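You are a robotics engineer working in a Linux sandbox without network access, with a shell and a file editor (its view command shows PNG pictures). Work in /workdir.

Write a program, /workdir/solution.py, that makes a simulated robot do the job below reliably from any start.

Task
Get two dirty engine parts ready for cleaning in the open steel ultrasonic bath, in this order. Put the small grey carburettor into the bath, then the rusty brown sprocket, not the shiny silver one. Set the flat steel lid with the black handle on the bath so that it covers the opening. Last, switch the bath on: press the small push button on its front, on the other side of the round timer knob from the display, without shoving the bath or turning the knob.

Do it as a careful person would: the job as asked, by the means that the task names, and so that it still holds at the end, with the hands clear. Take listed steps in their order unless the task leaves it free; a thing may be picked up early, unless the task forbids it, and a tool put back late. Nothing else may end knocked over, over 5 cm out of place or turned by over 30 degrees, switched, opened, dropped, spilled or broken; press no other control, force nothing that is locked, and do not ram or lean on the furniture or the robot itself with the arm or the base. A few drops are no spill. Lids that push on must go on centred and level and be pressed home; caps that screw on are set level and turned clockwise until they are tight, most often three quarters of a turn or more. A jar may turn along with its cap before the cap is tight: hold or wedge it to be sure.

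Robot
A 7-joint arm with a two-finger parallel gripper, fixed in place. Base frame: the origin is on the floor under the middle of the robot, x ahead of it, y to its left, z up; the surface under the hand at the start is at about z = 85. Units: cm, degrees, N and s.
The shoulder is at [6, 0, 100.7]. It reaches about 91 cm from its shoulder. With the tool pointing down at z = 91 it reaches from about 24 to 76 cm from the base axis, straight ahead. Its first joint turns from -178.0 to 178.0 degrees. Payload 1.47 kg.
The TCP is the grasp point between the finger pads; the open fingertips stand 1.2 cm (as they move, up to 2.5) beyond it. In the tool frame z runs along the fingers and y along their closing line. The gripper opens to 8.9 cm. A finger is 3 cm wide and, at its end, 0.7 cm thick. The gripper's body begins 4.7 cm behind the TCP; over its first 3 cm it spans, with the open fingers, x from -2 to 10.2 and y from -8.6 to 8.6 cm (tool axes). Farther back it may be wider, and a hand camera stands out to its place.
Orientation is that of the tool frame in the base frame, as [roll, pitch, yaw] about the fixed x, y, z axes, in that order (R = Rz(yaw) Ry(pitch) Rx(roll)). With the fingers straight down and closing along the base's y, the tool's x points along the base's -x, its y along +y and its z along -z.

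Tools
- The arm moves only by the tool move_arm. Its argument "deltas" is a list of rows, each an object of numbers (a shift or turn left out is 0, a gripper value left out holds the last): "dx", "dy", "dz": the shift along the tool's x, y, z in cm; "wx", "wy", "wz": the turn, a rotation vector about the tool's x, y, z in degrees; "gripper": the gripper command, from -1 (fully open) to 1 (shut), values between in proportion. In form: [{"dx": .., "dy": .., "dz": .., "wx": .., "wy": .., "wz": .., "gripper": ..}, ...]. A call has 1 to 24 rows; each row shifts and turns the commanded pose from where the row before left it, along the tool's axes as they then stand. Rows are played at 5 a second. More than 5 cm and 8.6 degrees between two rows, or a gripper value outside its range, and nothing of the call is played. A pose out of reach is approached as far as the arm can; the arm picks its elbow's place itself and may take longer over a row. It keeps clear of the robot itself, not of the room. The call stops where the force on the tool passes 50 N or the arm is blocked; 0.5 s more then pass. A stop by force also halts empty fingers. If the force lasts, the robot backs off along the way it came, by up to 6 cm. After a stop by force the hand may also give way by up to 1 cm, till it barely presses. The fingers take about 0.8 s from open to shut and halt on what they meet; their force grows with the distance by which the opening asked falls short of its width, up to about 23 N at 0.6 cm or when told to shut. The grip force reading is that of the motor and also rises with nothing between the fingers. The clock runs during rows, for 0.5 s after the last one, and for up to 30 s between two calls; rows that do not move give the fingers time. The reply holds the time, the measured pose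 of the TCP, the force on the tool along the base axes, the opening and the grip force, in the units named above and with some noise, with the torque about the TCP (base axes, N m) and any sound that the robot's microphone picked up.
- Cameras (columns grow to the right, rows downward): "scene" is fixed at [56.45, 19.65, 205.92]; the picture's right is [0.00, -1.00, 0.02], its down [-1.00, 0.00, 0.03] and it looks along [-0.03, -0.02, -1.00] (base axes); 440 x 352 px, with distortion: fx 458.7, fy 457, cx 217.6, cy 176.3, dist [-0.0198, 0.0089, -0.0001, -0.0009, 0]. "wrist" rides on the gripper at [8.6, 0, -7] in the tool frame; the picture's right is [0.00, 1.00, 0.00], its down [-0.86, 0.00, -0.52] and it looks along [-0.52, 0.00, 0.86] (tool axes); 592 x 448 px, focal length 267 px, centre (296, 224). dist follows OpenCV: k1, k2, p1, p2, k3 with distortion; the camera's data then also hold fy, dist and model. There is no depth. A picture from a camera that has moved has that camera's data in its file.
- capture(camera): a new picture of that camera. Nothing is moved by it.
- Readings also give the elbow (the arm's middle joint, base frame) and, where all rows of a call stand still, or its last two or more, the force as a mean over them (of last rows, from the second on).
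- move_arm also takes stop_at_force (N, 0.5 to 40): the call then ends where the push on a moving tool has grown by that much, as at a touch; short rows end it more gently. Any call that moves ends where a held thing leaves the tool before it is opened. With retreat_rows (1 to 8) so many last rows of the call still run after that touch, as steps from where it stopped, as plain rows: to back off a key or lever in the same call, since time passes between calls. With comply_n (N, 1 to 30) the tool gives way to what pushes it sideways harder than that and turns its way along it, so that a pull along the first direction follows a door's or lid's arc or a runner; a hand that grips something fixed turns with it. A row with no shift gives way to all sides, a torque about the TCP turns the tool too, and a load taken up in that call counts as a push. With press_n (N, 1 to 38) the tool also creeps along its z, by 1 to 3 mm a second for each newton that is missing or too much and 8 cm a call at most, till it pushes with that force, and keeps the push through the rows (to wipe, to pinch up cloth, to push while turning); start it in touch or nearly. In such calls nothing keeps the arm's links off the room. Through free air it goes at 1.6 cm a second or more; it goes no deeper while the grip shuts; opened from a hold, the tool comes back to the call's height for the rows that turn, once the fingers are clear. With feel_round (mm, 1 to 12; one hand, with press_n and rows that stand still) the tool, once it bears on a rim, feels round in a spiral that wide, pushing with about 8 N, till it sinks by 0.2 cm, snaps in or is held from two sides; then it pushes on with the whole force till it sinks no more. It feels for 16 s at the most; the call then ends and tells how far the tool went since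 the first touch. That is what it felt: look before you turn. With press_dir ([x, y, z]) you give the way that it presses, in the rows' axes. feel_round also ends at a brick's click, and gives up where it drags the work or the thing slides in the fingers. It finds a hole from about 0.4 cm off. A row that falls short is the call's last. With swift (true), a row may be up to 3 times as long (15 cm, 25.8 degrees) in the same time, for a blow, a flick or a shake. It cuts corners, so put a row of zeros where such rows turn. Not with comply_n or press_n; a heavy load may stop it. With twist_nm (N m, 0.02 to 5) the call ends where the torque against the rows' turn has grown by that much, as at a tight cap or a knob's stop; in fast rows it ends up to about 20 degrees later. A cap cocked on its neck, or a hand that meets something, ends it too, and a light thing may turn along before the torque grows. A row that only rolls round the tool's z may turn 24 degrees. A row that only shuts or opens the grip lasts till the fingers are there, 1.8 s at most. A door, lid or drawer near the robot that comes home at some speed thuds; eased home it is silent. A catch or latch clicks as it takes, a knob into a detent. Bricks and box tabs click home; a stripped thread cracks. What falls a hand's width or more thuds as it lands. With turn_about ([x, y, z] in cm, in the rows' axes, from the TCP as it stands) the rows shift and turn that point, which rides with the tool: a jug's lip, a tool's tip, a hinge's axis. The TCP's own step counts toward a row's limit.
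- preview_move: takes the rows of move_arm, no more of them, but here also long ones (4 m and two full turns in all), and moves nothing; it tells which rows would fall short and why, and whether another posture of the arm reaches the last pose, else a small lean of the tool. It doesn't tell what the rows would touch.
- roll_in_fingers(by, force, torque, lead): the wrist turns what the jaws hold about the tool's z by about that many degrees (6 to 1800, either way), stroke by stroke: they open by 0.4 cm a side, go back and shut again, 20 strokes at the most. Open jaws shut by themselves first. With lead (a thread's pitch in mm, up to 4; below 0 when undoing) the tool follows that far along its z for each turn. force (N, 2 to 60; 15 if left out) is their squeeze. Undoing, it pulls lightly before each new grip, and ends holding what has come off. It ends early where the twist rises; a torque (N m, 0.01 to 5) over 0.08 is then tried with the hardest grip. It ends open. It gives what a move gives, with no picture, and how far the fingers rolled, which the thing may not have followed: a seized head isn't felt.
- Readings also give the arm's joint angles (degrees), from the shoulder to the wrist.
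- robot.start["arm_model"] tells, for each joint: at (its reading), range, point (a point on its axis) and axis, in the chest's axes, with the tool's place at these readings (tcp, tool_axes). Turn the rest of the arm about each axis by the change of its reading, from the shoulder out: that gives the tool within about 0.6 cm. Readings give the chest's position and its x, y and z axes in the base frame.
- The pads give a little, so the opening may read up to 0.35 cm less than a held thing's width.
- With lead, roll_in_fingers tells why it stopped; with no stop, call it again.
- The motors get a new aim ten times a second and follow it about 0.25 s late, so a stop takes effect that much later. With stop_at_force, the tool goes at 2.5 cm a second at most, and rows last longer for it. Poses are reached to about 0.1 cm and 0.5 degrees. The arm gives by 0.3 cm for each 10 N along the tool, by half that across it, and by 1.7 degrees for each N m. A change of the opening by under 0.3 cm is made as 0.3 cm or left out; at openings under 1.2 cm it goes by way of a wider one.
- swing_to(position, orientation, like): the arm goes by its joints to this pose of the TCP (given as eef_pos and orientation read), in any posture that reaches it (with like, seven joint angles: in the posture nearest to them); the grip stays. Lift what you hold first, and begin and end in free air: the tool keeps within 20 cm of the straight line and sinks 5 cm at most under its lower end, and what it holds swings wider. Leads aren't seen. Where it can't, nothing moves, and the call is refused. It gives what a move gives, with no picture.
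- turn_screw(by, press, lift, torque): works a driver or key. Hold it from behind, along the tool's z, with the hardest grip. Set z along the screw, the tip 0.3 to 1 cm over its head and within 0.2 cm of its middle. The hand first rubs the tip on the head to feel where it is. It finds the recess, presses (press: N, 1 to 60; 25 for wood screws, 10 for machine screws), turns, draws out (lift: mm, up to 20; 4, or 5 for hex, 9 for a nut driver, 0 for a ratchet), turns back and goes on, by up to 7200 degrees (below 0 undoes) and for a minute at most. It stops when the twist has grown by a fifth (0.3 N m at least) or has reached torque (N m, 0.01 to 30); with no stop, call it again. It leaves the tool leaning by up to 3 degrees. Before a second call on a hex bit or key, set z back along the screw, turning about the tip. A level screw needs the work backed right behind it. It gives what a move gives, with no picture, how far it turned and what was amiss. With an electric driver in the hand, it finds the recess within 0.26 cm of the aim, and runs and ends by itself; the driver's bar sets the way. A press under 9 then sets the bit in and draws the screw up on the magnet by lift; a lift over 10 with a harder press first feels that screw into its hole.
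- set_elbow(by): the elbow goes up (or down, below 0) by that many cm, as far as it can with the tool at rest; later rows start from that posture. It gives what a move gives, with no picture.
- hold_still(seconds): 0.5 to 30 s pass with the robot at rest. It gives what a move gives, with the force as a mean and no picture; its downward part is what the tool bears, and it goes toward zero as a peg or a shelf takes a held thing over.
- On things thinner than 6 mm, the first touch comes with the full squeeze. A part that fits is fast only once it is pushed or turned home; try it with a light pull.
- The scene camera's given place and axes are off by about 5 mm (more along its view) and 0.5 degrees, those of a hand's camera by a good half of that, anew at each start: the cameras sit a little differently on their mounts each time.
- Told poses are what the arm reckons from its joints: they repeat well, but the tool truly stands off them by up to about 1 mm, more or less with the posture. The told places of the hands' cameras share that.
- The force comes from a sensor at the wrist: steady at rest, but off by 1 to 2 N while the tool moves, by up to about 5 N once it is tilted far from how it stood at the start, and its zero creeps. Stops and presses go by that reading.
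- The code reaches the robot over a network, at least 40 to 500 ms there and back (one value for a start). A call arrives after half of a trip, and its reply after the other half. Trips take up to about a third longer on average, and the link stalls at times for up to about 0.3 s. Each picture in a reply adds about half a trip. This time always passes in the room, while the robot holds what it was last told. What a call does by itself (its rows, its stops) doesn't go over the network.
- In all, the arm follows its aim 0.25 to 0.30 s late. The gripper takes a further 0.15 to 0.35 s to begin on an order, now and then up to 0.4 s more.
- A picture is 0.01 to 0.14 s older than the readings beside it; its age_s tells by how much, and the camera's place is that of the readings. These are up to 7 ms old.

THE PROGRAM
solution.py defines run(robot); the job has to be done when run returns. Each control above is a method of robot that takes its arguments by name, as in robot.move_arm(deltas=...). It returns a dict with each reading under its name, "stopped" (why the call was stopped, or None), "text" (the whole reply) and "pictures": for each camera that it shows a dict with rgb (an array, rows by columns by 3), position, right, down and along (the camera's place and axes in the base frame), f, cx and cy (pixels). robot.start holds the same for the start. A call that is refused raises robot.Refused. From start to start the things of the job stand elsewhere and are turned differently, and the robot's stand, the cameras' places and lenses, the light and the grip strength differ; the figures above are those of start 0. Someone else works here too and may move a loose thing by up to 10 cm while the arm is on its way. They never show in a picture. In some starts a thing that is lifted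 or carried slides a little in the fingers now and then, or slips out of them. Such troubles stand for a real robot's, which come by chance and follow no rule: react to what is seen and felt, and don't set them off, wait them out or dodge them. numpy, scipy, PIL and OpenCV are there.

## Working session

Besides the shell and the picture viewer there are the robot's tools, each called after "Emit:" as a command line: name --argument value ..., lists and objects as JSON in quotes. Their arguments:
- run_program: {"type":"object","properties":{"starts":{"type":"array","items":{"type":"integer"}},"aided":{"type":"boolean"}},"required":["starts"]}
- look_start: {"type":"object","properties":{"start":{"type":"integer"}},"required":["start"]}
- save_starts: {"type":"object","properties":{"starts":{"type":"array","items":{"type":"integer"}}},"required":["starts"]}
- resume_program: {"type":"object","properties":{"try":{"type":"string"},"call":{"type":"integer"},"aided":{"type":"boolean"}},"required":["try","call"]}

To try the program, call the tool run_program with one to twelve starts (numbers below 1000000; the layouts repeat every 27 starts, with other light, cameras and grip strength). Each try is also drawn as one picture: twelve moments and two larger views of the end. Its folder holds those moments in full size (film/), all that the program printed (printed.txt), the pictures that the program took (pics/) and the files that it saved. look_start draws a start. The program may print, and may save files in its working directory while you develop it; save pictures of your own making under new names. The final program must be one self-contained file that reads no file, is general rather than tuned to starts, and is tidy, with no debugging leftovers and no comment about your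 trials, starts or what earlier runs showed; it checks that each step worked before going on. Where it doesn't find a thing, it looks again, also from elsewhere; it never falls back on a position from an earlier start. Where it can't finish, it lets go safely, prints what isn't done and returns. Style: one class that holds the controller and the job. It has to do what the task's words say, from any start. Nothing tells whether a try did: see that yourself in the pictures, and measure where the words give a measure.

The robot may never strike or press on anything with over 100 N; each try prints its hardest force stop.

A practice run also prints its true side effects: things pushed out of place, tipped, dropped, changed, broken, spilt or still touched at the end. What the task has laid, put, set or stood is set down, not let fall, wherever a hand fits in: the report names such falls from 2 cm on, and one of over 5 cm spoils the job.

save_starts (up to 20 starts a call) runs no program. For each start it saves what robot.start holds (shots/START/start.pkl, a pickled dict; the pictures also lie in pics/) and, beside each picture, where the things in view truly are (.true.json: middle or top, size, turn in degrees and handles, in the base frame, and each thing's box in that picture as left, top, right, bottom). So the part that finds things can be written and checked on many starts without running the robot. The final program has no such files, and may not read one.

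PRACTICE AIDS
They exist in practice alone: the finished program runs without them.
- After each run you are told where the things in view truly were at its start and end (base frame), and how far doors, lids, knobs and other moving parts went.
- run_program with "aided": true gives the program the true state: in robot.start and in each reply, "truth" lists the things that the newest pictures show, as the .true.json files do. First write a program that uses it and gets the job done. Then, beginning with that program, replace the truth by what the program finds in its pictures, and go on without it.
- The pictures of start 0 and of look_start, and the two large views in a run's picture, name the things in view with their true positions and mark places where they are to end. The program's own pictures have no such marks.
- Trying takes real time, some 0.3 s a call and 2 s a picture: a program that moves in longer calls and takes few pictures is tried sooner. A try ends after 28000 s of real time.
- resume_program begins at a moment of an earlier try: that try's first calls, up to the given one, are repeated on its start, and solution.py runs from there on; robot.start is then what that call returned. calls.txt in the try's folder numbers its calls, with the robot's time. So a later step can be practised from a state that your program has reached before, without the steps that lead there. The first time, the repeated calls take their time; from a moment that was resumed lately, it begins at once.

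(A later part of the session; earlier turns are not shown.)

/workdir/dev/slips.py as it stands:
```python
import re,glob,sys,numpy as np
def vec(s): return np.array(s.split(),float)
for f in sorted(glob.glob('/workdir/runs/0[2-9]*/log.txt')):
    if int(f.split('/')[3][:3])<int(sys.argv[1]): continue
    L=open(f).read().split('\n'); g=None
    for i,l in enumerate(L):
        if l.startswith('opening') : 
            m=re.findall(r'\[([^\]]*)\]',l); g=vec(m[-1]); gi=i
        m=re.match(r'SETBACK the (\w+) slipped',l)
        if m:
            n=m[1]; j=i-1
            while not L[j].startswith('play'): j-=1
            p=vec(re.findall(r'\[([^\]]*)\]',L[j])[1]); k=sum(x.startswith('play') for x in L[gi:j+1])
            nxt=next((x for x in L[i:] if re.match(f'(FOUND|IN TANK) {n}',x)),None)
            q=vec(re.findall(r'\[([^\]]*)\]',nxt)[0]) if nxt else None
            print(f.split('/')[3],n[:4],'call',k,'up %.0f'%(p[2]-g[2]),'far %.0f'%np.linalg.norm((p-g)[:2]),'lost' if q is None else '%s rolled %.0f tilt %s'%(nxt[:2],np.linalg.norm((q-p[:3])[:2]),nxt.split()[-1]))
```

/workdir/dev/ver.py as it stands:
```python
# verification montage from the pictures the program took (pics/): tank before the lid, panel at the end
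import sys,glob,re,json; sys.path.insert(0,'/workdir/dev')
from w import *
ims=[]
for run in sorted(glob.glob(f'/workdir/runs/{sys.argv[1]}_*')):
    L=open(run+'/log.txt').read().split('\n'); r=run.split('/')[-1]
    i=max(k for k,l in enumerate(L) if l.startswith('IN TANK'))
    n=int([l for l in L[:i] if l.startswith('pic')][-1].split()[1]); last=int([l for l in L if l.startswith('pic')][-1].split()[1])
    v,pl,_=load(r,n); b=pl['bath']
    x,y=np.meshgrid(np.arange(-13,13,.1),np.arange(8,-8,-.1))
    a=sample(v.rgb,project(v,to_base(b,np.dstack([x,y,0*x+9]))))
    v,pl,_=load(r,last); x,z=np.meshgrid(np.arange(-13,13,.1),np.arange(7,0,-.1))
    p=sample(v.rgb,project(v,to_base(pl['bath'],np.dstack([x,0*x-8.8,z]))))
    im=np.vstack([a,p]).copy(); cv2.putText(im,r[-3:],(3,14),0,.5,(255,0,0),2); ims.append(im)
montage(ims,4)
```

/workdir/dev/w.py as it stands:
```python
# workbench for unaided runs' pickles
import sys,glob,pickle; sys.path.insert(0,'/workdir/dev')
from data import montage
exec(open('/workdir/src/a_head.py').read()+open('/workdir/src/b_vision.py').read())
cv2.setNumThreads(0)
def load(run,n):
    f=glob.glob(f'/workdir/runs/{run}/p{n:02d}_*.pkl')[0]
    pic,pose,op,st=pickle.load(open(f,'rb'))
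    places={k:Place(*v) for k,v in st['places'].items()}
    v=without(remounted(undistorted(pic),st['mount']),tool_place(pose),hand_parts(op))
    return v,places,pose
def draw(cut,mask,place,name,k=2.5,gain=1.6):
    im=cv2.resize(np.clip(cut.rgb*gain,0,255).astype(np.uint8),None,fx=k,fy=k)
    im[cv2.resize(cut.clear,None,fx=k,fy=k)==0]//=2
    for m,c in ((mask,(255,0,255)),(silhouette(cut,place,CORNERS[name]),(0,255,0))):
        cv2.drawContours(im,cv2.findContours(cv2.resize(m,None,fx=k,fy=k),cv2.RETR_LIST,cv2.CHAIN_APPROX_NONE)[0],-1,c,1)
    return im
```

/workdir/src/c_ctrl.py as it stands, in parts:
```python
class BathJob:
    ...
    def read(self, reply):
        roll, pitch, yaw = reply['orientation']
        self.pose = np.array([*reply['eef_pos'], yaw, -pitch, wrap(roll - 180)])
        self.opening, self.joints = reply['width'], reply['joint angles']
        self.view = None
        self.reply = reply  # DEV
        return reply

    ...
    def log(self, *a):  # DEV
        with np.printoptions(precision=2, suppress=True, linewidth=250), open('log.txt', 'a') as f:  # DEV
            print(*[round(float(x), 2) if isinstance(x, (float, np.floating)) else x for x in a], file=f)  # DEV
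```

Emit:
run_program --starts '[155,156,157,158,159,160,161,162,163,164,165,166]'

```text
start 155: the program ran to its end; ended at 222 s after 81 calls; force stops 0; side effects: none; picture: runs/039_start155/film.png
truly, at the start (base frame, cm): carburettor middle [35.7, 67.1, 89.3], turned -135.0 degrees; ultrasonic bath middle [53.9, 55.3, 94.0], turned -45.0 degrees; worn drive sprocket middle [36.5, 41.9, 85.3], turned 112.0 degrees; bath lid middle [14.0, 52.5, 86.6], turned 138.0 degrees
truly, at the end (base frame, cm): ultrasonic bath middle [53.9, 55.3, 94.0], turned -45.0 degrees; bath lid middle [54.0, 55.3, 104.6], turned -44.0 degrees; ultrasonic bath timer knob middle [49.4, 46.1, 88.2], turned to 0.0 degrees (shut 0.0, open 270.0); microfibre cloth middle [61.4, 20.4, 85.3], its own corners [[45.0, 20.6, 85.3], [60.4, 4.4, 85.3], [76.9, 20.0, 85.5], [61.5, 36.1, 85.4]], 100% lying open
truly, parts that move: ultrasonic bath timer knob turns from 0 (shut) to 270 (open) degrees: 0 at the start, 0 to 0 on the way, 0 at the end; ultrasonic bath power button slides from 0 (shut) to 2 (open) mm: -0 at the start, -0 to -0 on the way, -0 at the end

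start 156: the program ran to its end; ended at 316 s after 123 calls; force stops 0; side effects: none; picture: runs/039_start156/film.png
truly, at the start (base frame, cm): carburettor middle [32.9, 29.8, 89.3], turned -158.0 degrees; ultrasonic bath middle [77.2, 16.0, 94.0], turned -90.0 degrees; worn drive sprocket middle [43.9, 26.3, 85.3], turned 55.0 degrees; bath lid middle [63.5, 39.0, 86.6], turned 0.0 degrees
truly, at the end (base frame, cm): ultrasonic bath middle [77.2, 16.0, 94.0], turned -90.0 degrees; bath lid middle [77.2, 15.9, 104.6], turned -89.0 degrees; ultrasonic bath timer knob middle [67.6, 12.6, 88.2], turned to 0.0 degrees (shut 0.0, open 270.0); microfibre cloth middle [57.8, -14.0, 85.3], its own corners [[46.4, -2.2, 85.3], [45.9, -24.6, 85.3], [68.5, -25.3, 85.5], [69.0, -2.9, 85.4]], 100% lying open
truly, parts that move: ultrasonic bath timer knob turns from 0 (shut) to 270 (open) degrees: 0 at the start, 0 to 0 on the way, 0 at the end; ultrasonic bath power button slides from 0 (shut) to 2 (open) mm: -0 at the start, -0 to -0 on the way, -0 at the end
40.5 the carburettor slipped out of the fingers
67.2 the carburettor is no longer where it was
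263.8 the lamp has not come on
284.8 the lamp has not come on

start 157: the program ran to its end; ended at 254 s after 90 calls; force stops 0; side effects: none; picture: runs/039_start157/film.png
truly, at the start (base frame, cm): carburettor middle [41.0, -8.0, 89.3], turned 175.0 degrees; ultrasonic bath middle [65.9, -43.3, 94.0], turned -135.0 degrees; worn drive sprocket middle [52.9, -34.5, 85.3], turned 103.0 degrees; bath lid middle [78.5, -1.0, 86.6], turned 52.0 degrees; ultrasonic bath power button middle [52.8, -43.6, 87.6], slid to -0.0 (shut 0.0, open 0.2); ultrasonic bath timer knob middle [56.7, -38.8, 88.2], turned to 0.0 degrees (shut 0.0, open 270.0)
truly, at the end (base frame, cm): ultrasonic bath middle [65.9, -43.3, 94.0], turned -135.0 degrees; bath lid middle [65.9, -43.3, 104.6], turned 44.0 degrees; ultrasonic bath timer knob middle [56.7, -38.8, 88.2], turned to 0.0 degrees (shut 0.0, open 270.0); microfibre cloth middle [31.0, -50.8, 85.3], its own corners [[31.2, -34.4, 85.3], [15.1, -49.8, 85.3], [30.6, -66.3, 85.5], [46.8, -50.9, 85.4]], 100% lying open
truly, parts that move: ultrasonic bath power button slides from 0 (shut) to 2 (open) mm: -0 at the start, -0 to -0 on the way, -0 at the end; ultrasonic bath timer knob turns from 0 (shut) to 270 (open) degrees: 0 at the start, 0 to 0 on the way, 0 at the end
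33.4 the carburettor is no longer where it was

start 158: the program ran to its end; ended at 210 s after 79 calls; force stops 0; side effects: none; picture: runs/039_start158/film.png
truly, at the start (base frame, cm): carburettor middle [44.6, 36.7, 89.3], turned 100.0 degrees; ultrasonic bath middle [60.9, 48.3, 94.0], turned -45.0 degrees; worn drive sprocket middle [30.2, 25.1, 85.3], turned 136.0 degrees; bath lid middle [14.8, 49.9, 86.6], turned -155.0 degrees
truly, at the end (base frame, cm): ultrasonic bath middle [60.9, 48.3, 94.0], turned -45.0 degrees; bath lid middle [61.1, 48.5, 104.6], turned 135.0 degrees; ultrasonic bath timer knob middle [56.5, 39.0, 88.2], turned to 0.0 degrees (shut 0.0, open 270.0); microfibre cloth middle [68.4, 13.3, 85.3], its own corners [[52.1, 13.6, 85.3], [67.5, -2.6, 85.3], [84.0, 12.9, 85.5], [68.5, 29.1, 85.4]], 100% lying open
truly, parts that move: ultrasonic bath timer knob turns from 0 (shut) to 270 (open) degrees: 0 at the start, 0 to 0 on the way, 0 at the end; ultrasonic bath power button slides from 0 (shut) to 2 (open) mm: -0 at the start, -0 to -0 on the way, -0 at the end

start 159: the program ran to its end; ended at 305 s after 110 calls; force stops 0; side effects: none; picture: runs/039_start159/film.png
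truly, at the start (base frame, cm): carburettor middle [60.1, 7.2, 89.3], turned -79.0 degrees; ultrasonic bath middle [81.1, 4.3, 94.0], turned -93.0 degrees; worn drive sprocket middle [49.4, 3.3, 85.3], turned -25.0 degrees; bath lid middle [50.2, 39.3, 86.6], turned -26.0 degrees
truly, at the end (base frame, cm): ultrasonic bath middle [81.1, 4.3, 94.0], turned -93.0 degrees; bath lid middle [81.0, 4.2, 104.6], turned -92.0 degrees; ultrasonic bath timer knob middle [71.3, 1.5, 88.2], turned to 0.0 degrees (shut 0.0, open 270.0); microfibre cloth middle [57.8, -24.0, 85.3], its own corners [[46.4, -12.2, 85.3], [45.9, -34.6, 85.3], [68.5, -35.3, 85.5], [69.0, -12.9, 85.4]], 100% lying open
truly, parts that move: ultrasonic bath timer knob turns from 0 (shut) to 270 (open) degrees: 0 at the start, 0 to 0 on the way, 0 at the end; ultrasonic bath power button slides from 0 (shut) to 2 (open) mm: -0 at the start, -0 to -0 on the way, -0 at the end
116.1 the sprocket is no longer where it was
153.6 the sprocket slipped out of the fingers

start 160: the program ran to its end; ended at 250 s after 97 calls; force stops 0; side effects: none; picture: runs/039_start160/film.png
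truly, at the start (base frame, cm): carburettor middle [36.2, 21.6, 89.3], turned -86.0 degrees; ultrasonic bath middle [53.9, 55.3, 94.0], turned -45.0 degrees; worn drive sprocket middle [22.3, 24.1, 85.3], turned 105.0 degrees; bath lid middle [10.5, 65.3, 86.6], turned 171.0 degrees
truly, at the end (base frame, cm): ultrasonic bath middle [53.9, 55.3, 94.0], turned -45.0 degrees; bath lid middle [53.8, 55.2, 104.6], turned 135.0 degrees; ultrasonic bath timer knob middle [49.4, 46.1, 88.2], turned to 0.0 degrees (shut 0.0, open 270.0); microfibre cloth middle [61.4, 20.4, 85.3], its own corners [[45.0, 20.6, 85.3], [60.4, 4.5, 85.3], [76.9, 20.0, 85.5], [61.5, 36.2, 85.4]], 100% lying open
truly, parts that move: ultrasonic bath timer knob turns from 0 (shut) to 270 (open) degrees: 0 at the start, 0 to 0 on the way, 0 at the end; ultrasonic bath power button slides from 0 (shut) to 2 (open) mm: -0 at the start, -0 to -0 on the way, -0 at the end
92.8 the sprocket is no longer where it was

start 161: the program ran to its end; ended at 220 s after 84 calls; force stops 0; side effects: old sprocket was dropped, not set down; worn drive sprocket was let fall 14 cm into its place; picture: runs/039_start161/film.png
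truly, at the start (base frame, cm): carburettor middle [43.8, 10.3, 89.3], turned -6.0 degrees; ultrasonic bath middle [78.4, 18.0, 94.0], turned -97.0 degrees; worn drive sprocket middle [59.3, 16.8, 85.3], turned -173.0 degrees; bath lid middle [50.0, 45.4, 86.6], turned -18.0 degrees
truly, at the end (base frame, cm): ultrasonic bath middle [78.4, 18.0, 94.0], turned -97.0 degrees; bath lid middle [78.3, 18.0, 104.6], turned -96.0 degrees; ultrasonic bath timer knob middle [68.4, 15.8, 88.2], turned to 0.0 degrees (shut 0.0, open 270.0)
truly, parts that move: ultrasonic bath timer knob turns from 0 (shut) to 270 (open) degrees: 0 at the start, 0 to 0 on the way, 0 at the end; ultrasonic bath power button slides from 0 (shut) to 2 (open) mm: -0 at the start, -0 to -0 on the way, -0 at the end
96.2 the sprocket slipped out of the fingers
129.8 the sprocket slipped out of the fingers
The sprocket is in the bath, but it fell in and was not set down.

start 162: the program ran to its end; ended at 251 s after 82 calls; force stops 0; side effects: none; picture: runs/039_start162/film.png
truly, at the start (base frame, cm): carburettor middle [51.6, 28.7, 89.3], turned -98.0 degrees; ultrasonic bath middle [73.3, 17.4, 94.0], turned -93.0 degrees; worn drive sprocket middle [38.9, -12.3, 85.3], turned 167.0 degrees; bath lid middle [49.6, 45.9, 86.6], turned -172.0 degrees; ultrasonic bath power button middle [63.8, 8.5, 87.6], slid to -0.0 (shut 0.0, open 0.2); microfibre cloth middle [57.8, -24.0, 85.3], its own corners [[46.4, -12.2, 85.3], [45.9, -34.6, 85.3], [68.5, -35.3, 85.5], [69.0, -12.9, 85.4]], 100% lying open
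truly, at the end (base frame, cm): ultrasonic bath middle [73.3, 17.4, 94.0], turned -93.0 degrees; bath lid middle [73.5, 17.4, 104.6], turned 87.0 degrees; ultrasonic bath timer knob middle [63.5, 14.6, 88.2], turned to 0.0 degrees (shut 0.0, open 270.0)
truly, parts that move: ultrasonic bath power button slides from 0 (shut) to 2 (open) mm: -0 at the start, -0 to -0 on the way, -0 at the end; ultrasonic bath timer knob turns from 0 (shut) to 270 (open) degrees: 0 at the start, 0 to 0 on the way, 0 at the end

start 163: the program ran to its end; ended at 296 s after 122 calls; force stops 0; side effects: none; picture: runs/039_start163/film.png
truly, at the start (base frame, cm): carburettor middle [48.4, 17.3, 89.3], turned -165.0 degrees; ultrasonic bath middle [77.2, 11.0, 94.0], turned -90.0 degrees; worn drive sprocket middle [39.7, 2.9, 85.3], turned 13.0 degrees; bath lid middle [49.4, 53.1, 86.6], turned 124.0 degrees
truly, at the end (base frame, cm): ultrasonic bath middle [77.2, 11.0, 94.0], turned -90.0 degrees; bath lid middle [77.3, 11.0, 104.6], turned 89.0 degrees; ultrasonic bath timer knob middle [67.6, 7.6, 88.2], turned to 0.0 degrees (shut 0.0, open 270.0); microfibre cloth middle [57.8, -19.0, 85.3], its own corners [[46.4, -7.2, 85.3], [45.9, -29.6, 85.3], [68.5, -30.3, 85.5], [69.0, -7.9, 85.4]], 100% lying open
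truly, parts that move: ultrasonic bath timer knob turns from 0 (shut) to 270 (open) degrees: 0 at the start, 0 to 0 on the way, 0 at the end; ultrasonic bath power button slides from 0 (shut) to 2 (open) mm: -0 at the start, -0 to -0 on the way, -0 at the end
91.9 the sprocket slipped out of the fingers
121.4 the sprocket slipped out of the fingers
199.5 the lid slipped out of the fingers

start 164: the program ran to its end; ended at 243 s after 91 calls; force stops 0; side effects: none; picture: runs/039_start164/film.png
truly, at the start (base frame, cm): carburettor middle [35.4, -37.7, 89.3], turned 30.0 degrees; ultrasonic bath middle [62.4, -46.8, 94.0], turned -135.0 degrees; worn drive sprocket middle [32.2, -28.1, 85.3], turned -63.0 degrees; bath lid middle [67.7, 2.8, 86.6], turned -117.0 degrees
truly, at the end (base frame, cm): ultrasonic bath middle [62.4, -46.8, 94.0], turned -135.0 degrees; bath lid middle [62.3, -47.0, 104.6], turned 44.0 degrees; ultrasonic bath timer knob middle [53.2, -42.4, 88.2], turned to 0.0 degrees (shut 0.0, open 270.0); microfibre cloth middle [27.5, -54.3, 85.3], its own corners [[27.7, -37.9, 85.3], [11.5, -53.4, 85.3], [27.0, -69.8, 85.5], [43.2, -54.4, 85.4]], 100% lying open
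truly, parts that move: ultrasonic bath timer knob turns from 0 (shut) to 270 (open) degrees: 0 at the start, 0 to 0 on the way, 0 at the end; ultrasonic bath power button slides from 0 (shut) to 2 (open) mm: -0 at the start, -0 to -0 on the way, -0 at the end
148.6 the lid is no longer where it was

start 165: the program ran to its end; ended at 241 s after 84 calls; force stops 0; side effects: none; picture: runs/039_start165/film.png
truly, at the start (base frame, cm): carburettor middle [37.8, -20.4, 89.3], turned 112.0 degrees; ultrasonic bath middle [62.4, -46.8, 94.0], turned -135.0 degrees; worn drive sprocket middle [38.6, -41.4, 85.3], turned 119.0 degrees; bath lid middle [61.4, -4.2, 86.6], turned 71.0 degrees; ultrasonic bath power button middle [49.3, -47.1, 87.6], slid to -0.0 (shut 0.0, open 0.2)
truly, at the end (base frame, cm): ultrasonic bath middle [62.4, -46.8, 94.0], turned -135.0 degrees; bath lid middle [62.3, -46.9, 104.6], turned -135.0 degrees; ultrasonic bath timer knob middle [53.2, -42.4, 88.2], turned to 0.0 degrees (shut 0.0, open 270.0); microfibre cloth middle [27.5, -54.3, 85.3], its own corners [[27.7, -37.9, 85.3], [11.5, -53.4, 85.3], [27.0, -69.8, 85.5], [43.2, -54.4, 85.4]], 100% lying open
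truly, parts that move: ultrasonic bath power button slides from 0 (shut) to 2 (open) mm: -0 at the start, -0 to -0 on the way, -0 at the end; ultrasonic bath timer knob turns from 0 (shut) to 270 (open) degrees: 0 at the start, 0 to 0 on the way, 0 at the end

start 166: the program ran to its end; ended at 252 s after 81 calls; force stops 0; side effects: none; picture: runs/039_start166/film.png
truly, at the start (base frame, cm): carburettor middle [57.5, -3.2, 89.3], turned 32.0 degrees; ultrasonic bath middle [76.4, 3.9, 94.0], turned -85.0 degrees; worn drive sprocket middle [43.1, -2.3, 85.3], turned -1.0 degrees; bath lid middle [47.0, 41.0, 86.6], turned -118.0 degrees; ultrasonic bath power button middle [68.2, -6.3, 87.6], slid to -0.0 (shut 0.0, open 0.2)
truly, at the end (base frame, cm): ultrasonic bath middle [76.4, 3.9, 94.0], turned -85.0 degrees; bath lid middle [76.4, 3.5, 104.6], turned 95.0 degrees; ultrasonic bath timer knob middle [67.1, -0.3, 88.2], turned to 0.0 degrees (shut 0.0, open 270.0); microfibre cloth middle [57.8, -24.0, 85.3], its own corners [[46.4, -12.2, 85.3], [45.9, -34.6, 85.3], [68.5, -35.3, 85.5], [69.0, -12.9, 85.4]], 100% lying open; sponge middle [73.9, -19.0, 86.6]
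truly, parts that move: ultrasonic bath power button slides from 0 (shut) to 2 (open) mm: -0 at the start, -0 to -0 on the way, -0 at the end; ultrasonic bath timer knob turns from 0 (shut) to 270 (open) degrees: 0 at the start, 0 to 0 on the way, 0 at the end
```

```bash
cd /workdir; python dev/ver.py 039; python dev/slips.py 39; python - <<'EOF'
import glob,re,numpy as np
for f in sorted(glob.glob('/workdir/runs/03[689]_*/log.txt')):
    L=open(f).read().split('\n'); out=[]
    for i,l in enumerate(L):
        if l.startswith('play') and 'click' in l and any(x.startswith('button') for x in L[:i]):
            a=np.array(re.findall(r'\[([^\]]*)\]',L[i-1])[1].split(),float); b=np.array(re.findall(r'\[([^\]]*)\]',l)[1].split(),float)
            out.append('%.2f%s%s'%(np.linalg.norm((b-a)[:2])+1.2,'' if l.count('click')==1 else 'x%d'%l.count('click'),'FAIL' if any('lamp has' in x for x in L[i:i+4]) else ''))
    print(f.split('/')[3][-3:],*out,end=' | ')
EOF
```

```text
039_start156 carb call 1 up 5 far 1 FO rolled 0 tilt 0.0
039_start159 spro call 2 up 6 far 7 FO rolled 6 tilt 0.0
039_start161 spro call 1 up 6 far 0 FO rolled 1 tilt 0.0
039_start161 spro call 2 up 22 far 15 IN rolled 5 tilt 0.0
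039_start163 spro call 1 up 7 far 0 FO rolled 1 tilt 0.0
039_start163 spro call 2 up 6 far 7 FO rolled 6 tilt 0.0
039_start163 lid call 1 up 5 far 1 FO rolled 1 tilt 0.0
131 | 132 1.47FAIL 1.51 | 133 1.49 | 134 2.18 | 135 1.54FAIL 1.37 | 136 1.46 | 137 2.12 | 138 | 139 1.45 | 140 1.37 | 141 1.45 | 142 1.50FAIL 1.51 | 143 1.43 | 144 1.36 | 145 1.40 | 146 1.28 | 147 1.55 | 148 1.38 | 149 1.41 | 150 1.42 | 151 2.11FAIL 2.15 | 152 1.24 | 153 1.39 | 154 1.40FAIL 1.36 | 155 1.36 | 156 1.55FAIL 1.53FAIL 1.42 | 157 1.41 | 158 1.26 | 159 2.14 | 160 1.48 | 161 1.56 | 162 1.56 | 163 1.44 | 164 1.41 | 165 1.39 | 166 2.18 | 
```

View /workdir/dev/m.png

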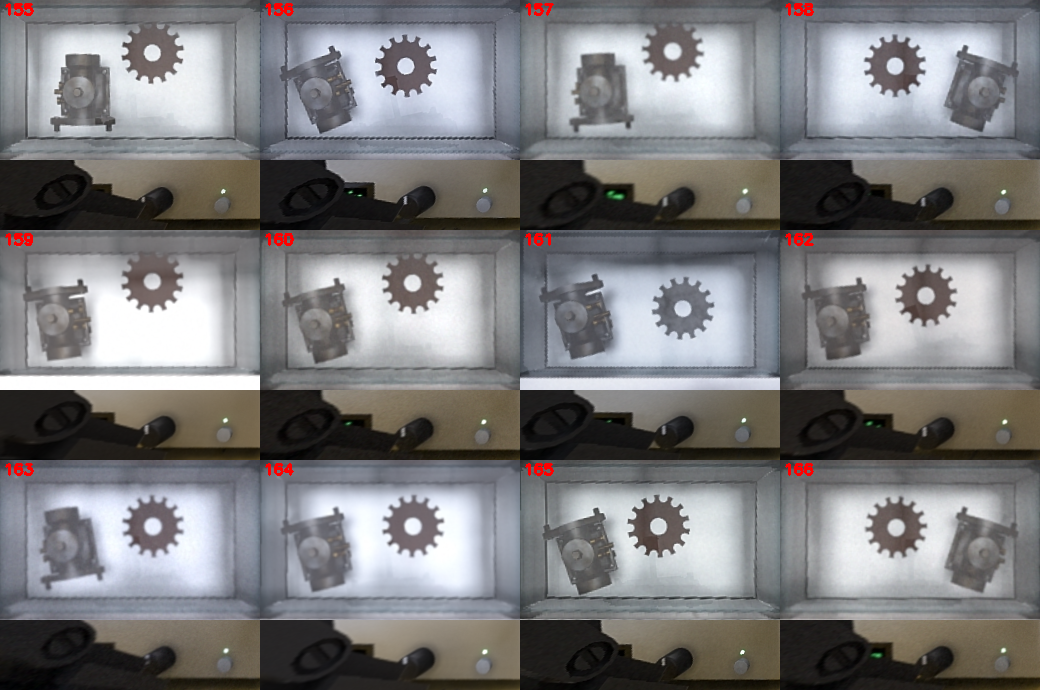

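Emit:
run_program --starts '[167,168,169,170,171,172,173,174,175,176,177,178]'

```text
start 167: the program ran to its end; ended at 374 s after 124 calls; force stops 0; side effects: worn drive sprocket was let fall 4 cm into its place; picture: runs/040_start167/film.png
truly, at the start (base frame, cm): carburettor middle [38.8, -23.4, 89.3], turned -129.0 degrees; ultrasonic bath middle [69.2, -42.5, 94.0], turned -135.0 degrees; worn drive sprocket middle [52.5, -34.9, 85.3], turned -159.0 degrees; bath lid middle [68.0, -6.7, 86.6], turned -106.0 degrees
truly, at the end (base frame, cm): ultrasonic bath middle [69.2, -42.5, 94.0], turned -135.0 degrees; bath lid middle [69.3, -42.5, 104.6], turned -135.0 degrees; ultrasonic bath timer knob middle [60.1, -38.0, 88.2], turned to 0.0 degrees (shut 0.0, open 270.0); microfibre cloth middle [31.0, -50.8, 85.3], its own corners [[31.2, -34.4, 85.3], [15.1, -49.8, 85.3], [30.6, -66.3, 85.5], [46.8, -50.9, 85.4]], 100% lying open
truly, parts that move: ultrasonic bath timer knob turns from 0 (shut) to 270 (open) degrees: 0 at the start, 0 to 0 on the way, 0 at the end; ultrasonic bath power button slides from 0 (shut) to 2 (open) mm: -0 at the start, -0 to -0 on the way, -0 at the end
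51.8 the carburettor slipped out of the fingers
204.6 the sprocket slipped out of the fingers
259.8 the sprocket slipped out of the fingers
The sprocket is in the bath, but it fell in and was not set down.
345.2 the lamp has not come on

start 168: the program ran to its end; ended at 244 s after 86 calls; force stops 0; side effects: none; picture: runs/040_start168/film.png
truly, at the start (base frame, cm): carburettor middle [34.5, 38.7, 89.3], turned -42.0 degrees; ultrasonic bath middle [43.2, 65.9, 94.0], turned -45.0 degrees; worn drive sprocket middle [17.5, 44.7, 85.3], turned 75.0 degrees; bath lid middle [4.8, 61.9, 86.6], turned -112.0 degrees; ultrasonic bath power button middle [43.6, 52.9, 87.6], slid to -0.0 (shut 0.0, open 0.2); microfibre cloth middle [50.8, 31.0, 85.3], its own corners [[34.4, 31.2, 85.3], [49.8, 15.1, 85.3], [66.3, 30.6, 85.5], [50.8, 46.8, 85.4]], 100% lying open
truly, at the end (base frame, cm): ultrasonic bath middle [43.2, 65.9, 94.0], turned -45.0 degrees; bath lid middle [43.2, 65.9, 104.6], turned 134.0 degrees; ultrasonic bath timer knob middle [38.8, 56.7, 88.2], turned to 0.0 degrees (shut 0.0, open 270.0); microfibre cloth middle [50.8, 31.0, 85.3], its own corners [[34.4, 31.2, 85.3], [49.8, 15.1, 85.3], [66.3, 30.6, 85.5], [50.8, 46.8, 85.4]], 100% lying open
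truly, parts that move: ultrasonic bath power button slides from 0 (shut) to 2 (open) mm: -0 at the start, -0 to -0 on the way, -0 at the end; ultrasonic bath timer knob turns from 0 (shut) to 270 (open) degrees: 0 at the start, 0 to 0 on the way, 0 at the end

start 169: the program ran to its end; ended at 229 s after 78 calls; force stops 0; side effects: none; picture: runs/040_start169/film.png
truly, at the start (base frame, cm): carburettor middle [53.6, -1.9, 89.3], turned 14.0 degrees; ultrasonic bath middle [77.2, 6.0, 94.0], turned -90.0 degrees; worn drive sprocket middle [47.1, 9.5, 85.3], turned -63.0 degrees; bath lid middle [51.2, 34.6, 86.6], turned -60.0 degrees
truly, at the end (base frame, cm): ultrasonic bath middle [77.2, 6.0, 94.0], turned -90.0 degrees; bath lid middle [77.3, 6.1, 104.6], turned 89.0 degrees; ultrasonic bath timer knob middle [67.6, 2.6, 88.2], turned to 0.0 degrees (shut 0.0, open 270.0); microfibre cloth middle [57.8, -24.0, 85.3], its own corners [[46.4, -12.2, 85.3], [45.9, -34.6, 85.3], [68.5, -35.3, 85.5], [69.0, -12.9, 85.4]], 100% lying open
truly, parts that move: ultrasonic bath timer knob turns from 0 (shut) to 270 (open) degrees: 0 at the start, 0 to 0 on the way, 0 at the end; ultrasonic bath power button slides from 0 (shut) to 2 (open) mm: -0 at the start, -0 to -0 on the way, -0 at the end

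start 170: the program ran to its end; ended at 299 s after 91 calls; force stops 0; side effects: none; picture: runs/040_start170/film.png
truly, at the start (base frame, cm): carburettor middle [38.4, 7.7, 89.3], turned -113.0 degrees; ultrasonic bath middle [75.1, 9.6, 94.0], turned -84.0 degrees; worn drive sprocket middle [52.9, 4.1, 85.3], turned 170.0 degrees; bath lid middle [46.7, 30.4, 86.6], turned 110.0 degrees
truly, at the end (base frame, cm): ultrasonic bath middle [75.1, 9.6, 94.0], turned -84.0 degrees; bath lid middle [75.0, 9.5, 104.6], turned -84.0 degrees; ultrasonic bath timer knob middle [65.8, 5.3, 88.2], turned to 0.0 degrees (shut 0.0, open 270.0); microfibre cloth middle [57.8, -19.0, 85.3], its own corners [[46.4, -7.2, 85.3], [45.9, -29.6, 85.3], [68.5, -30.3, 85.5], [69.0, -7.9, 85.4]], 100% lying open; sponge middle [73.9, -14.0, 86.6]
truly, parts that move: ultrasonic bath timer knob turns from 0 (shut) to 270 (open) degrees: 0 at the start, 0 to 0 on the way, 0 at the end; ultrasonic bath power button slides from 0 (shut) to 2 (open) mm: -0 at the start, -0 to -0 on the way, -0 at the end
267.9 the lamp has not come on

start 171: the program ran to its end; ended at 276 s after 89 calls; force stops 0; side effects: none; picture: runs/040_start171/film.png
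truly, at the start (base frame, cm): carburettor middle [39.9, 20.2, 89.3], turned -125.0 degrees; ultrasonic bath middle [77.2, 11.0, 94.0], turned -90.0 degrees; worn drive sprocket middle [52.2, 4.0, 85.3], turned 128.0 degrees; bath lid middle [45.3, 48.2, 86.6], turned 40.0 degrees
truly, at the end (base frame, cm): ultrasonic bath middle [77.2, 11.0, 94.0], turned -90.0 degrees; bath lid middle [77.2, 11.2, 104.6], turned -89.0 degrees; ultrasonic bath timer knob middle [67.6, 7.6, 88.2], turned to 0.0 degrees (shut 0.0, open 270.0); microfibre cloth middle [57.8, -19.0, 85.3], its own corners [[46.4, -7.2, 85.3], [45.9, -29.6, 85.3], [68.5, -30.3, 85.5], [69.0, -7.9, 85.4]], 100% lying open
truly, parts that move: ultrasonic bath timer knob turns from 0 (shut) to 270 (open) degrees: 0 at the start, 0 to 0 on the way, 0 at the end; ultrasonic bath power button slides from 0 (shut) to 2 (open) mm: -0 at the start, -0 to -0 on the way, -0 at the end
136.5 the sprocket is no longer where it was

start 172: the program ran to its end; ended at 240 s after 79 calls; force stops 0; side effects: none; picture: runs/040_start172/film.png
truly, at the start (base frame, cm): carburettor middle [45.8, 16.8, 89.3], turned 32.0 degrees; ultrasonic bath middle [74.8, 11.7, 94.0], turned -87.0 degrees; worn drive sprocket middle [49.2, 2.2, 85.3], turned -9.0 degrees; bath lid middle [55.6, 43.5, 86.6], turned -102.0 degrees; ultrasonic bath power button middle [66.2, 1.8, 87.6], slid to -0.0 (shut 0.0, open 0.2); microfibre cloth middle [57.8, -19.0, 85.3], its own corners [[46.4, -7.2, 85.3], [45.9, -29.6, 85.3], [68.5, -30.3, 85.5], [69.0, -7.9, 85.4]], 100% lying open
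truly, at the end (base frame, cm): ultrasonic bath middle [74.8, 11.7, 94.0], turned -87.0 degrees; bath lid middle [74.9, 11.7, 104.6], turned -87.0 degrees; ultrasonic bath timer knob middle [65.3, 7.8, 88.2], turned to 0.0 degrees (shut 0.0, open 270.0); microfibre cloth middle [57.8, -19.0, 85.3], its own corners [[46.4, -7.2, 85.3], [45.9, -29.6, 85.3], [68.5, -30.3, 85.5], [69.0, -7.9, 85.4]], 100% lying open
truly, parts that move: ultrasonic bath power button slides from 0 (shut) to 2 (open) mm: -0 at the start, -0 to -0 on the way, -0 at the end; ultrasonic bath timer knob turns from 0 (shut) to 270 (open) degrees: 0 at the start, 0 to 0 on the way, 0 at the end

start 173: the program ran to its end; ended at 265 s after 81 calls; force stops 0; side effects: none; picture: runs/040_start173/film.png
truly, at the start (base frame, cm): carburettor middle [62.8, 4.6, 89.3], turned 108.0 degrees; ultrasonic bath middle [82.2, 11.0, 94.0], turned -90.0 degrees; worn drive sprocket middle [47.7, 19.6, 85.3], turned 93.0 degrees; bath lid middle [60.9, 48.5, 86.6], turned 102.0 degrees
truly, at the end (base frame, cm): ultrasonic bath middle [82.2, 11.0, 94.0], turned -90.0 degrees; bath lid middle [82.2, 11.0, 104.6], turned 89.0 degrees; ultrasonic bath timer knob middle [72.6, 7.6, 88.2], turned to 0.0 degrees (shut 0.0, open 270.0); microfibre cloth middle [62.8, -19.0, 85.3], its own corners [[51.4, -7.2, 85.3], [50.9, -29.6, 85.3], [73.5, -30.3, 85.5], [74.0, -7.9, 85.4]], 100% lying open
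truly, parts that move: ultrasonic bath timer knob turns from 0 (shut) to 270 (open) degrees: 0 at the start, 0 to 0 on the way, 0 at the end; ultrasonic bath power button slides from 0 (shut) to 2 (open) mm: -0 at the start, -0 to -0 on the way, -0 at the end

start 174: the program ran to its end; ended at 288 s after 111 calls; force stops 0; side effects: none; picture: runs/040_start174/film.png
truly, at the start (base frame, cm): carburettor middle [45.3, -11.4, 89.3], turned 145.0 degrees; ultrasonic bath middle [62.4, -46.8, 94.0], turned -135.0 degrees; worn drive sprocket middle [34.4, -18.7, 85.3], turned -50.0 degrees; bath lid middle [72.7, -0.7, 86.6], turned 61.0 degrees; ultrasonic bath power button middle [49.3, -47.1, 87.6], slid to -0.0 (shut 0.0, open 0.2)
truly, at the end (base frame, cm): ultrasonic bath middle [62.4, -46.8, 94.0], turned -135.0 degrees; bath lid middle [62.1, -47.3, 104.6], turned 44.0 degrees; ultrasonic bath timer knob middle [53.2, -42.4, 88.2], turned to 0.0 degrees (shut 0.0, open 270.0); microfibre cloth middle [27.5, -54.3, 85.3], its own corners [[27.7, -37.9, 85.3], [11.5, -53.4, 85.3], [27.0, -69.8, 85.5], [43.2, -54.4, 85.4]], 100% lying open
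truly, parts that move: ultrasonic bath power button slides from 0 (shut) to 2 (open) mm: -0 at the start, -0 to -0 on the way, -0 at the end; ultrasonic bath timer knob turns from 0 (shut) to 270 (open) degrees: 0 at the start, 0 to 0 on the way, 0 at the end
97.3 the sprocket slipped out of the fingers
126.3 the sprocket slipped out of the fingers

start 175: the program ran to its end; ended at 216 s after 76 calls; force stops 0; side effects: none; picture: runs/040_start175/film.png
truly, at the start (base frame, cm): carburettor middle [36.1, 14.5, 89.3], turned -166.0 degrees; ultrasonic bath middle [77.2, 11.0, 94.0], turned -90.0 degrees; worn drive sprocket middle [45.9, 9.8, 85.3], turned 44.0 degrees; bath lid middle [45.5, 45.9, 86.6], turned 126.0 degrees
truly, at the end (base frame, cm): ultrasonic bath middle [77.2, 11.0, 94.0], turned -90.0 degrees; bath lid middle [77.2, 10.9, 104.6], turned 89.0 degrees; ultrasonic bath timer knob middle [67.6, 7.6, 88.2], turned to 0.0 degrees (shut 0.0, open 270.0); microfibre cloth middle [57.8, -19.0, 85.3], its own corners [[46.4, -7.2, 85.3], [45.9, -29.6, 85.3], [68.5, -30.3, 85.5], [69.0, -7.9, 85.4]], 100% lying open
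truly, parts that move: ultrasonic bath timer knob turns from 0 (shut) to 270 (open) degrees: 0 at the start, 0 to 0 on the way, 0 at the end; ultrasonic bath power button slides from 0 (shut) to 2 (open) mm: -0 at the start, -0 to -0 on the way, -0 at the end

start 176: the program ran to its end; ended at 301 s after 95 calls; force stops 0; side effects: none; picture: runs/040_start176/film.png
truly, at the start (base frame, cm): carburettor middle [51.1, 37.4, 89.3], turned -51.0 degrees; ultrasonic bath middle [63.2, 46.3, 94.0], turned -48.0 degrees; worn drive sprocket middle [40.2, 18.4, 85.3], turned 66.0 degrees; bath lid middle [28.6, 42.9, 86.6], turned -53.0 degrees; ultrasonic bath timer knob middle [58.3, 37.3, 88.2], turned to 0.0 degrees (shut 0.0, open 270.0)
truly, at the end (base frame, cm): ultrasonic bath middle [63.2, 46.3, 94.0], turned -48.0 degrees; bath lid middle [63.0, 46.2, 104.6], turned 132.0 degrees; ultrasonic bath timer knob middle [58.3, 37.3, 88.2], turned to 0.0 degrees (shut 0.0, open 270.0)
truly, parts that move: ultrasonic bath timer knob turns from 0 (shut) to 270 (open) degrees: 0 at the start, 0 to 0 on the way, 0 at the end; ultrasonic bath power button slides from 0 (shut) to 2 (open) mm: -0 at the start, -0 to -0 on the way, -0 at the end
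36.7 the carburettor is no longer where it was

start 177: the program ran to its end; ended at 288 s after 91 calls; force stops 0; side effects: worn drive sprocket was let fall 3 cm into its place; picture: runs/040_start177/film.png
truly, at the start (base frame, cm): carburettor middle [56.5, -1.8, 89.3], turned -65.0 degrees; ultrasonic bath middle [82.2, 11.0, 94.0], turned -90.0 degrees; worn drive sprocket middle [42.1, 4.8, 85.3], turned -96.0 degrees; bath lid middle [58.8, 29.0, 86.6], turned 66.0 degrees; ultrasonic bath power button middle [73.2, 1.5, 87.6], slid to -0.0 (shut 0.0, open 0.2)
truly, at the end (base frame, cm): ultrasonic bath middle [82.2, 11.0, 94.0], turned -90.0 degrees; bath lid middle [82.2, 11.1, 104.6], turned 89.0 degrees; ultrasonic bath timer knob middle [72.6, 7.6, 88.2], turned to 0.0 degrees (shut 0.0, open 270.0); microfibre cloth middle [62.8, -19.0, 85.3], its own corners [[51.4, -7.2, 85.3], [50.9, -29.6, 85.3], [73.5, -30.3, 85.5], [74.0, -7.9, 85.4]], 100% lying open
truly, parts that move: ultrasonic bath power button slides from 0 (shut) to 2 (open) mm: -0 at the start, -0 to -0 on the way, -0 at the end; ultrasonic bath timer knob turns from 0 (shut) to 270 (open) degrees: 0 at the start, 0 to 0 on the way, 0 at the end
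259.6 the lamp has not come on

start 178: the program ran to its end; ended at 222 s after 77 calls; force stops 0; side effects: none; picture: runs/040_start178/film.png
truly, at the start (base frame, cm): carburettor middle [64.5, -4.9, 89.3], turned -7.0 degrees; ultrasonic bath middle [82.2, 6.0, 94.0], turned -90.0 degrees; worn drive sprocket middle [49.6, -4.2, 85.3], turned 164.0 degrees; bath lid middle [53.6, 34.7, 86.6], turned -75.0 degrees; ultrasonic bath power button middle [73.2, -3.5, 87.6], slid to -0.0 (shut 0.0, open 0.2)
truly, at the end (base frame, cm): ultrasonic bath middle [82.2, 6.0, 94.0], turned -90.0 degrees; bath lid middle [82.3, 6.1, 104.6], turned -89.0 degrees; ultrasonic bath timer knob middle [72.6, 2.6, 88.2], turned to 0.0 degrees (shut 0.0, open 270.0); microfibre cloth middle [62.8, -24.0, 85.3], its own corners [[51.4, -12.2, 85.3], [50.9, -34.6, 85.3], [73.5, -35.3, 85.5], [74.0, -12.9, 85.4]], 100% lying open
truly, parts that move: ultrasonic bath power button slides from 0 (shut) to 2 (open) mm: -0 at the start, -0 to -0 on the way, -0 at the end; ultrasonic bath timer knob turns from 0 (shut) to 270 (open) degrees: 0 at the start, 0 to 0 on the way, 0 at the end
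```

```bash
cd /workdir; python dev/slips.py 40; for n in 177 178 173; do echo == $n; sed -n '/grasp sprocket/,/IN TANK/p' runs/040_start$n/log.txt | grep -E '^(berth|wall|down|play|opening)' | tail -12 | sed 's/array//g' | cut -c1-330 | head -8; done; sed -n '/grasp sprocket/,/IN TANK/p' runs/040_start167/log.txt | tail -9 | cut -c1-260
```

```text
040_start167 carb call 2 up 6 far 11 FO rolled 7 tilt 60.89
040_start167 spro call 1 up 5 far 0 FO rolled 1 tilt 0.0
040_start167 spro call 5 up 11 far 21 IN rolled 1 tilt 0.0
040_start174 spro call 3 up 22 far 26 FO rolled 3 tilt 0.0
040_start174 spro call 1 up 6 far 1 FO rolled 1 tilt 0.0
== 177
play [58.98  6.78 92.13  4.65  0.    0.  ] -> [59.06  6.74 92.08  4.6  -0.    0.1 ] [-0.1, -0.2, -1.4] 5.92 [  1.  15.   7. 106.  -2.  59.   4.]   157.2
play [ 82.55   9.33 109.26   0.06  33.     7.  ] -> [ 82.49   9.29 109.23   0.    32.9    7.1 ] [0.7, -0.8, -1.0] 5.92 [ 3. 39.  6. 55.  0. 53.  4.]   161.2
play [ 84.05   9.33 100.26   0.06  27.     7.  ] -> [ 84.15   9.27 100.32   0.1   27.2    6.9 ] [0.2, -0.5, -0.6] 5.92 [ 3. 49.  5. 50.  0. 54.  4.]   165.6
play [85.71  9.33 99.13  0.06 26.5   7.  ] -> [85.25  9.31 99.22  0.   26.6   7.2 ] [0.1, -0.2, -0.8] 5.92 [ 4. 55.  5. 41.  0. 57.  4.] stopped in row 20: the force on the tool changed by as much   170.2
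wall True 0.09
play [85.1   9.33 99.13  0.06 26.5   7.  ] -> [85.1   9.27 99.02  0.   26.5   7.2 ] [0.7, -0.2, -0.6] 5.92 [ 3. 54.  5. 43.  0. 56.  4.]   171.0
play [85.14  9.32 96.39  0.05 24.12  7.01] -> [85.13  9.37 96.72  0.2  24.3   6.6 ] [0.6, 0.1, -0.3] 5.92 [ 4. 58.  5. 39.  0. 59.  4.] stopped in row 18: the force on the tool changed by as much   175.2
down [-0.01  0.04  2.16  0.14  0.3  -0.4 ]
== 178
play [ 82.72   3.76 108.36  -0.08  32.     0.  ] -> [ 82.65   3.75 108.45   0.1   32.1   -0.3 ] [0.3, -0.1, -0.9] 6.01 [ 6. 39. -4. 56.  1. 53.  3.]   113.8
play [84.22  3.76 99.36 -0.08 26.    0.  ] -> [84.2   3.77 99.37 -0.2  25.9   0.3 ] [0.2, -0.2, -0.6] 6.01 [ 5. 49. -3. 49.  2. 55.  2.]   118.3
play [85.87  3.76 98.24 -0.08 25.    0.  ] -> [85.4   3.83 98.07 -0.2  25.3   0.2 ] [0.3, 0.1, -0.4] 6.01 [ 4. 56. -3. 40.  2. 59.  3.] stopped in row 19: the force on the tool changed by as much   122.9
wall True 0.08
play [85.25  3.76 98.24 -0.08 25.    0.  ] -> [85.21  3.68 98.24 -0.1  24.8   0.1 ] [0.4, 0.0, -0.6] 6.01 [ 4. 56. -3. 39.  2. 60.  2.]   123.8
play [85.28  3.74 95.88 -0.09 22.91  0.02] -> [85.28  3.71 95.86  0.   22.8  -0.2 ] [0.3, 0.1, -0.1] 6.01 [ 4. 60. -3. 34.  2. 63.  3.]   127.7
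play [85.3   3.76 93.66 -0.08 22.5   0.  ] -> [84.78  3.7  95.26  0.   20.7  -0.3 ] [17.9, 0.9, -0.1] 6.01 [ 4. 63. -3. 30.  2. 67.  3.] stopped in row 4: the force on the tool changed by as much a  129.3
down [-0.52 -0.06  0.8   0.08 -1.8  -0.3 ]
== 173
play [ 82.57  10.22 108.66  -0.26  32.    11.5 ] -> [ 82.48  10.18 108.78  -0.4   32.    11.3 ] [-0.1, -0.2, -0.6] 6.05 [10. 40. -8. 54. 17. 54. -4.]   156.1
play [84.07 10.22 99.66 -0.26 26.   11.5 ] -> [84.05 10.13 99.56 -0.2  26.   11.4 ] [-0.4, -0.3, -0.9] 6.05 [ 8. 50. -7. 49. 17. 55. -4.]   160.5
play [85.72  9.71 98.53 -0.26 25.   14.  ] -> [85.36  9.79 98.52 -0.3  25.3  14.  ] [-0.3, 0.1, -0.9] 6.05 [ 6. 58. -5. 36. 18. 61. -4.] stopped in row 20: the force on the tool changed by as much   165.1
wall True 0.19
play [85.21  9.72 98.53 -0.26 25.   14.  ] -> [85.2   9.68 98.52 -0.3  24.5  13.8 ] [-0.6, 0.1, -0.3] 6.05 [ 5. 59. -5. 33. 18. 63. -4.]   166.0
play [85.25  9.71 96.14 -0.27 22.84 13.97] -> [85.18  9.77 96.28 -0.3  23.5  14.  ] [-0.4, 0.2, -0.4] 6.05 [ 5. 60. -4. 36. 19. 61. -4.]   169.8
play [85.26  9.72 93.76 -0.26 22.5  14.  ] -> [84.56  9.57 95.07 -0.1  20.1  14.  ] [17.4, 2.2, 0.6] 6.05 [ 5. 65. -5. 26. 19. 68. -3.] stopped in row 7: the force on the tool changed by as much a  171.8
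down [-0.7  -0.15  0.51  0.16 -2.4   0.  ]
play [ 70.65 -46.3   97.82 -45.49  23.5    7.  ] -> [ 69.76 -45.39  97.91 -45.3   23.7    6.8 ] [-0.4, 0.1, 1.1] 4.68 [-25.  53. -26.  47.  28.  59.  -2.] stopped in row 12: the held thing left the tool; the command  259.8
SETBACK the sprocket slipped out of the fingers
play [ 67.69 -43.84 109.45 -45.49  30.     4.5 ] -> [ 67.74 -43.84 109.43 -45.5   30.     4.7 ] [-0.2, 0.4, 0.8] 4.68 [-20.  41. -29.  54.  23.  59.  -0.]   262.9
play [ 62.1  -37.56 116.59 -33.9   29.9    0.1 ] -> [ 62.   -37.51 116.58 -33.9   29.9    0.2 ] [-0.3, 0.2, 0.7] 4.68 [-11.  20. -31.  72.  14.  60.  -7.]   264.9
swing [ 62.1  -37.56 116.59 -33.9   29.9    0.1 ] [ 62.07 -37.58 116.58 -34.    29.9    0.2 ] [-17.8, 19.5, -21.3, 72.0, 9.5, 59.9, -4.8] None
opening 8.9 8.85 0.0 [-0.2, 0.1, 0.7] [ 62.07 -37.57 116.57 -34.    29.9    0.2 ]
pic 22 look_from_check_bath
tank sprocket [(0.45, [70.0, -46.0, 91.0])]
IN TANK sprocket [ 70.14 -46.43  91.  ] [2.24 3.46 6.  ] 0.0
```

```bash
cd /workdir && ls runs/040_start169/*.pkl | xargs -n1 basename | tr '\n' ' '; grep -n capture runs/040_start169/calls.txt | cut -d: -f2 | tr '\n' ';'; sed -n '/grasp lid/,/LID ON/p' runs/040_start169/log.txt | grep -E '^play' | cut -c1-110
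```

```text
p01_look_from_find.pkl p02_look_from_find.pkl p03_look_from_measure_part.pkl p04_confirm_take.pkl p05_confirm_take.pkl p06_look_from_check_bath.pkl p07_look_from_find.pkl p08_look_from_find.pkl p09_confirm_take.pkl p10_confirm_take.pkl p11_look_from_check_bath.pkl p12_look_from_find.pkl p13_confirm_take.pkl p14_confirm_take.pkl p15_look_from_check_bath.pkl p16_look_from_switch_on.pkl p17_switch_on_attempt.pkl 4 13.4 s capture;6 18.0 s capture;8 28.3 s capture;11 37.4 s capture;13 41.1 s capture;25 76.4 s capture;27 79.3 s capture;29 85.2 s capture;32 89.4 s capture;34 93.2 s capture;48 133.4 s capture;50 139.2 s capture;53 149.1 s capture;55 152.7 s capture;67 186.2 s capture;70 201.5 s capture;75 216.7 s capture;play [ 52.47  35.51  94.39 119.78   0.    17.  ] -> [ 52.51  35.44  94.33 119.9   -0.1   16.8 ] [0.2, 0.3, 0.0
play [ 51.45  34.93  89.07 119.78  -0.    17.  ] -> [ 51.47  35.01  89.11 119.4   -0.2   17.  ] [0.4, 0.6, 0.6
play [ 51.94  35.21  95.49 119.4   -0.2   17.  ] -> [ 51.95  35.22  95.52 119.4   -0.2   17.  ] [0.1, 0.2, -1.
play [59.43 26.42 95.52 56.02 -0.2  17.  ] -> [59.55 26.41 95.46 56.2  -0.3  17.2 ] [0.2, 0.5, -1.9] 0.77 [ 17
play [ 66.48  16.97 109.82  -5.07  -0.26  17.12] -> [ 66.42  17.01 109.87  -5.1   -0.3   17.  ] [0.6, 0.5, -1.
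play [ 76.74   6.06 109.58 -90.55  -0.2   17.  ] -> [ 76.8    6.08 109.53 -90.3   -0.3   17.1 ] [0.4, 0.7, -1.
play [ 76.77   6.07 107.48 -90.43  -0.25  17.05] -> [ 76.71   6.14 107.51 -90.8   -0.3   17.1 ] [0.3, 0.6, -1.
play [ 76.74   6.06 105.58 -90.55  -0.2   17.  ] -> [ 76.8    6.05 107.06 -90.3   -0.2   17.1 ] [-0.1, 0.4, -1
play [ 74.92   6.04 112.94 -90.3   -0.3   19.6 ] -> [ 74.93   6.02 113.01 -90.3   -0.3   19.5 ] [0.3, 0.3, 0.2
play [ 71.07   5.52 117.54   4.5   19.7    0.3 ] -> [ 71.     5.6  117.55   4.4   19.8    0.2 ] [0.2, 0.6, -0.
```

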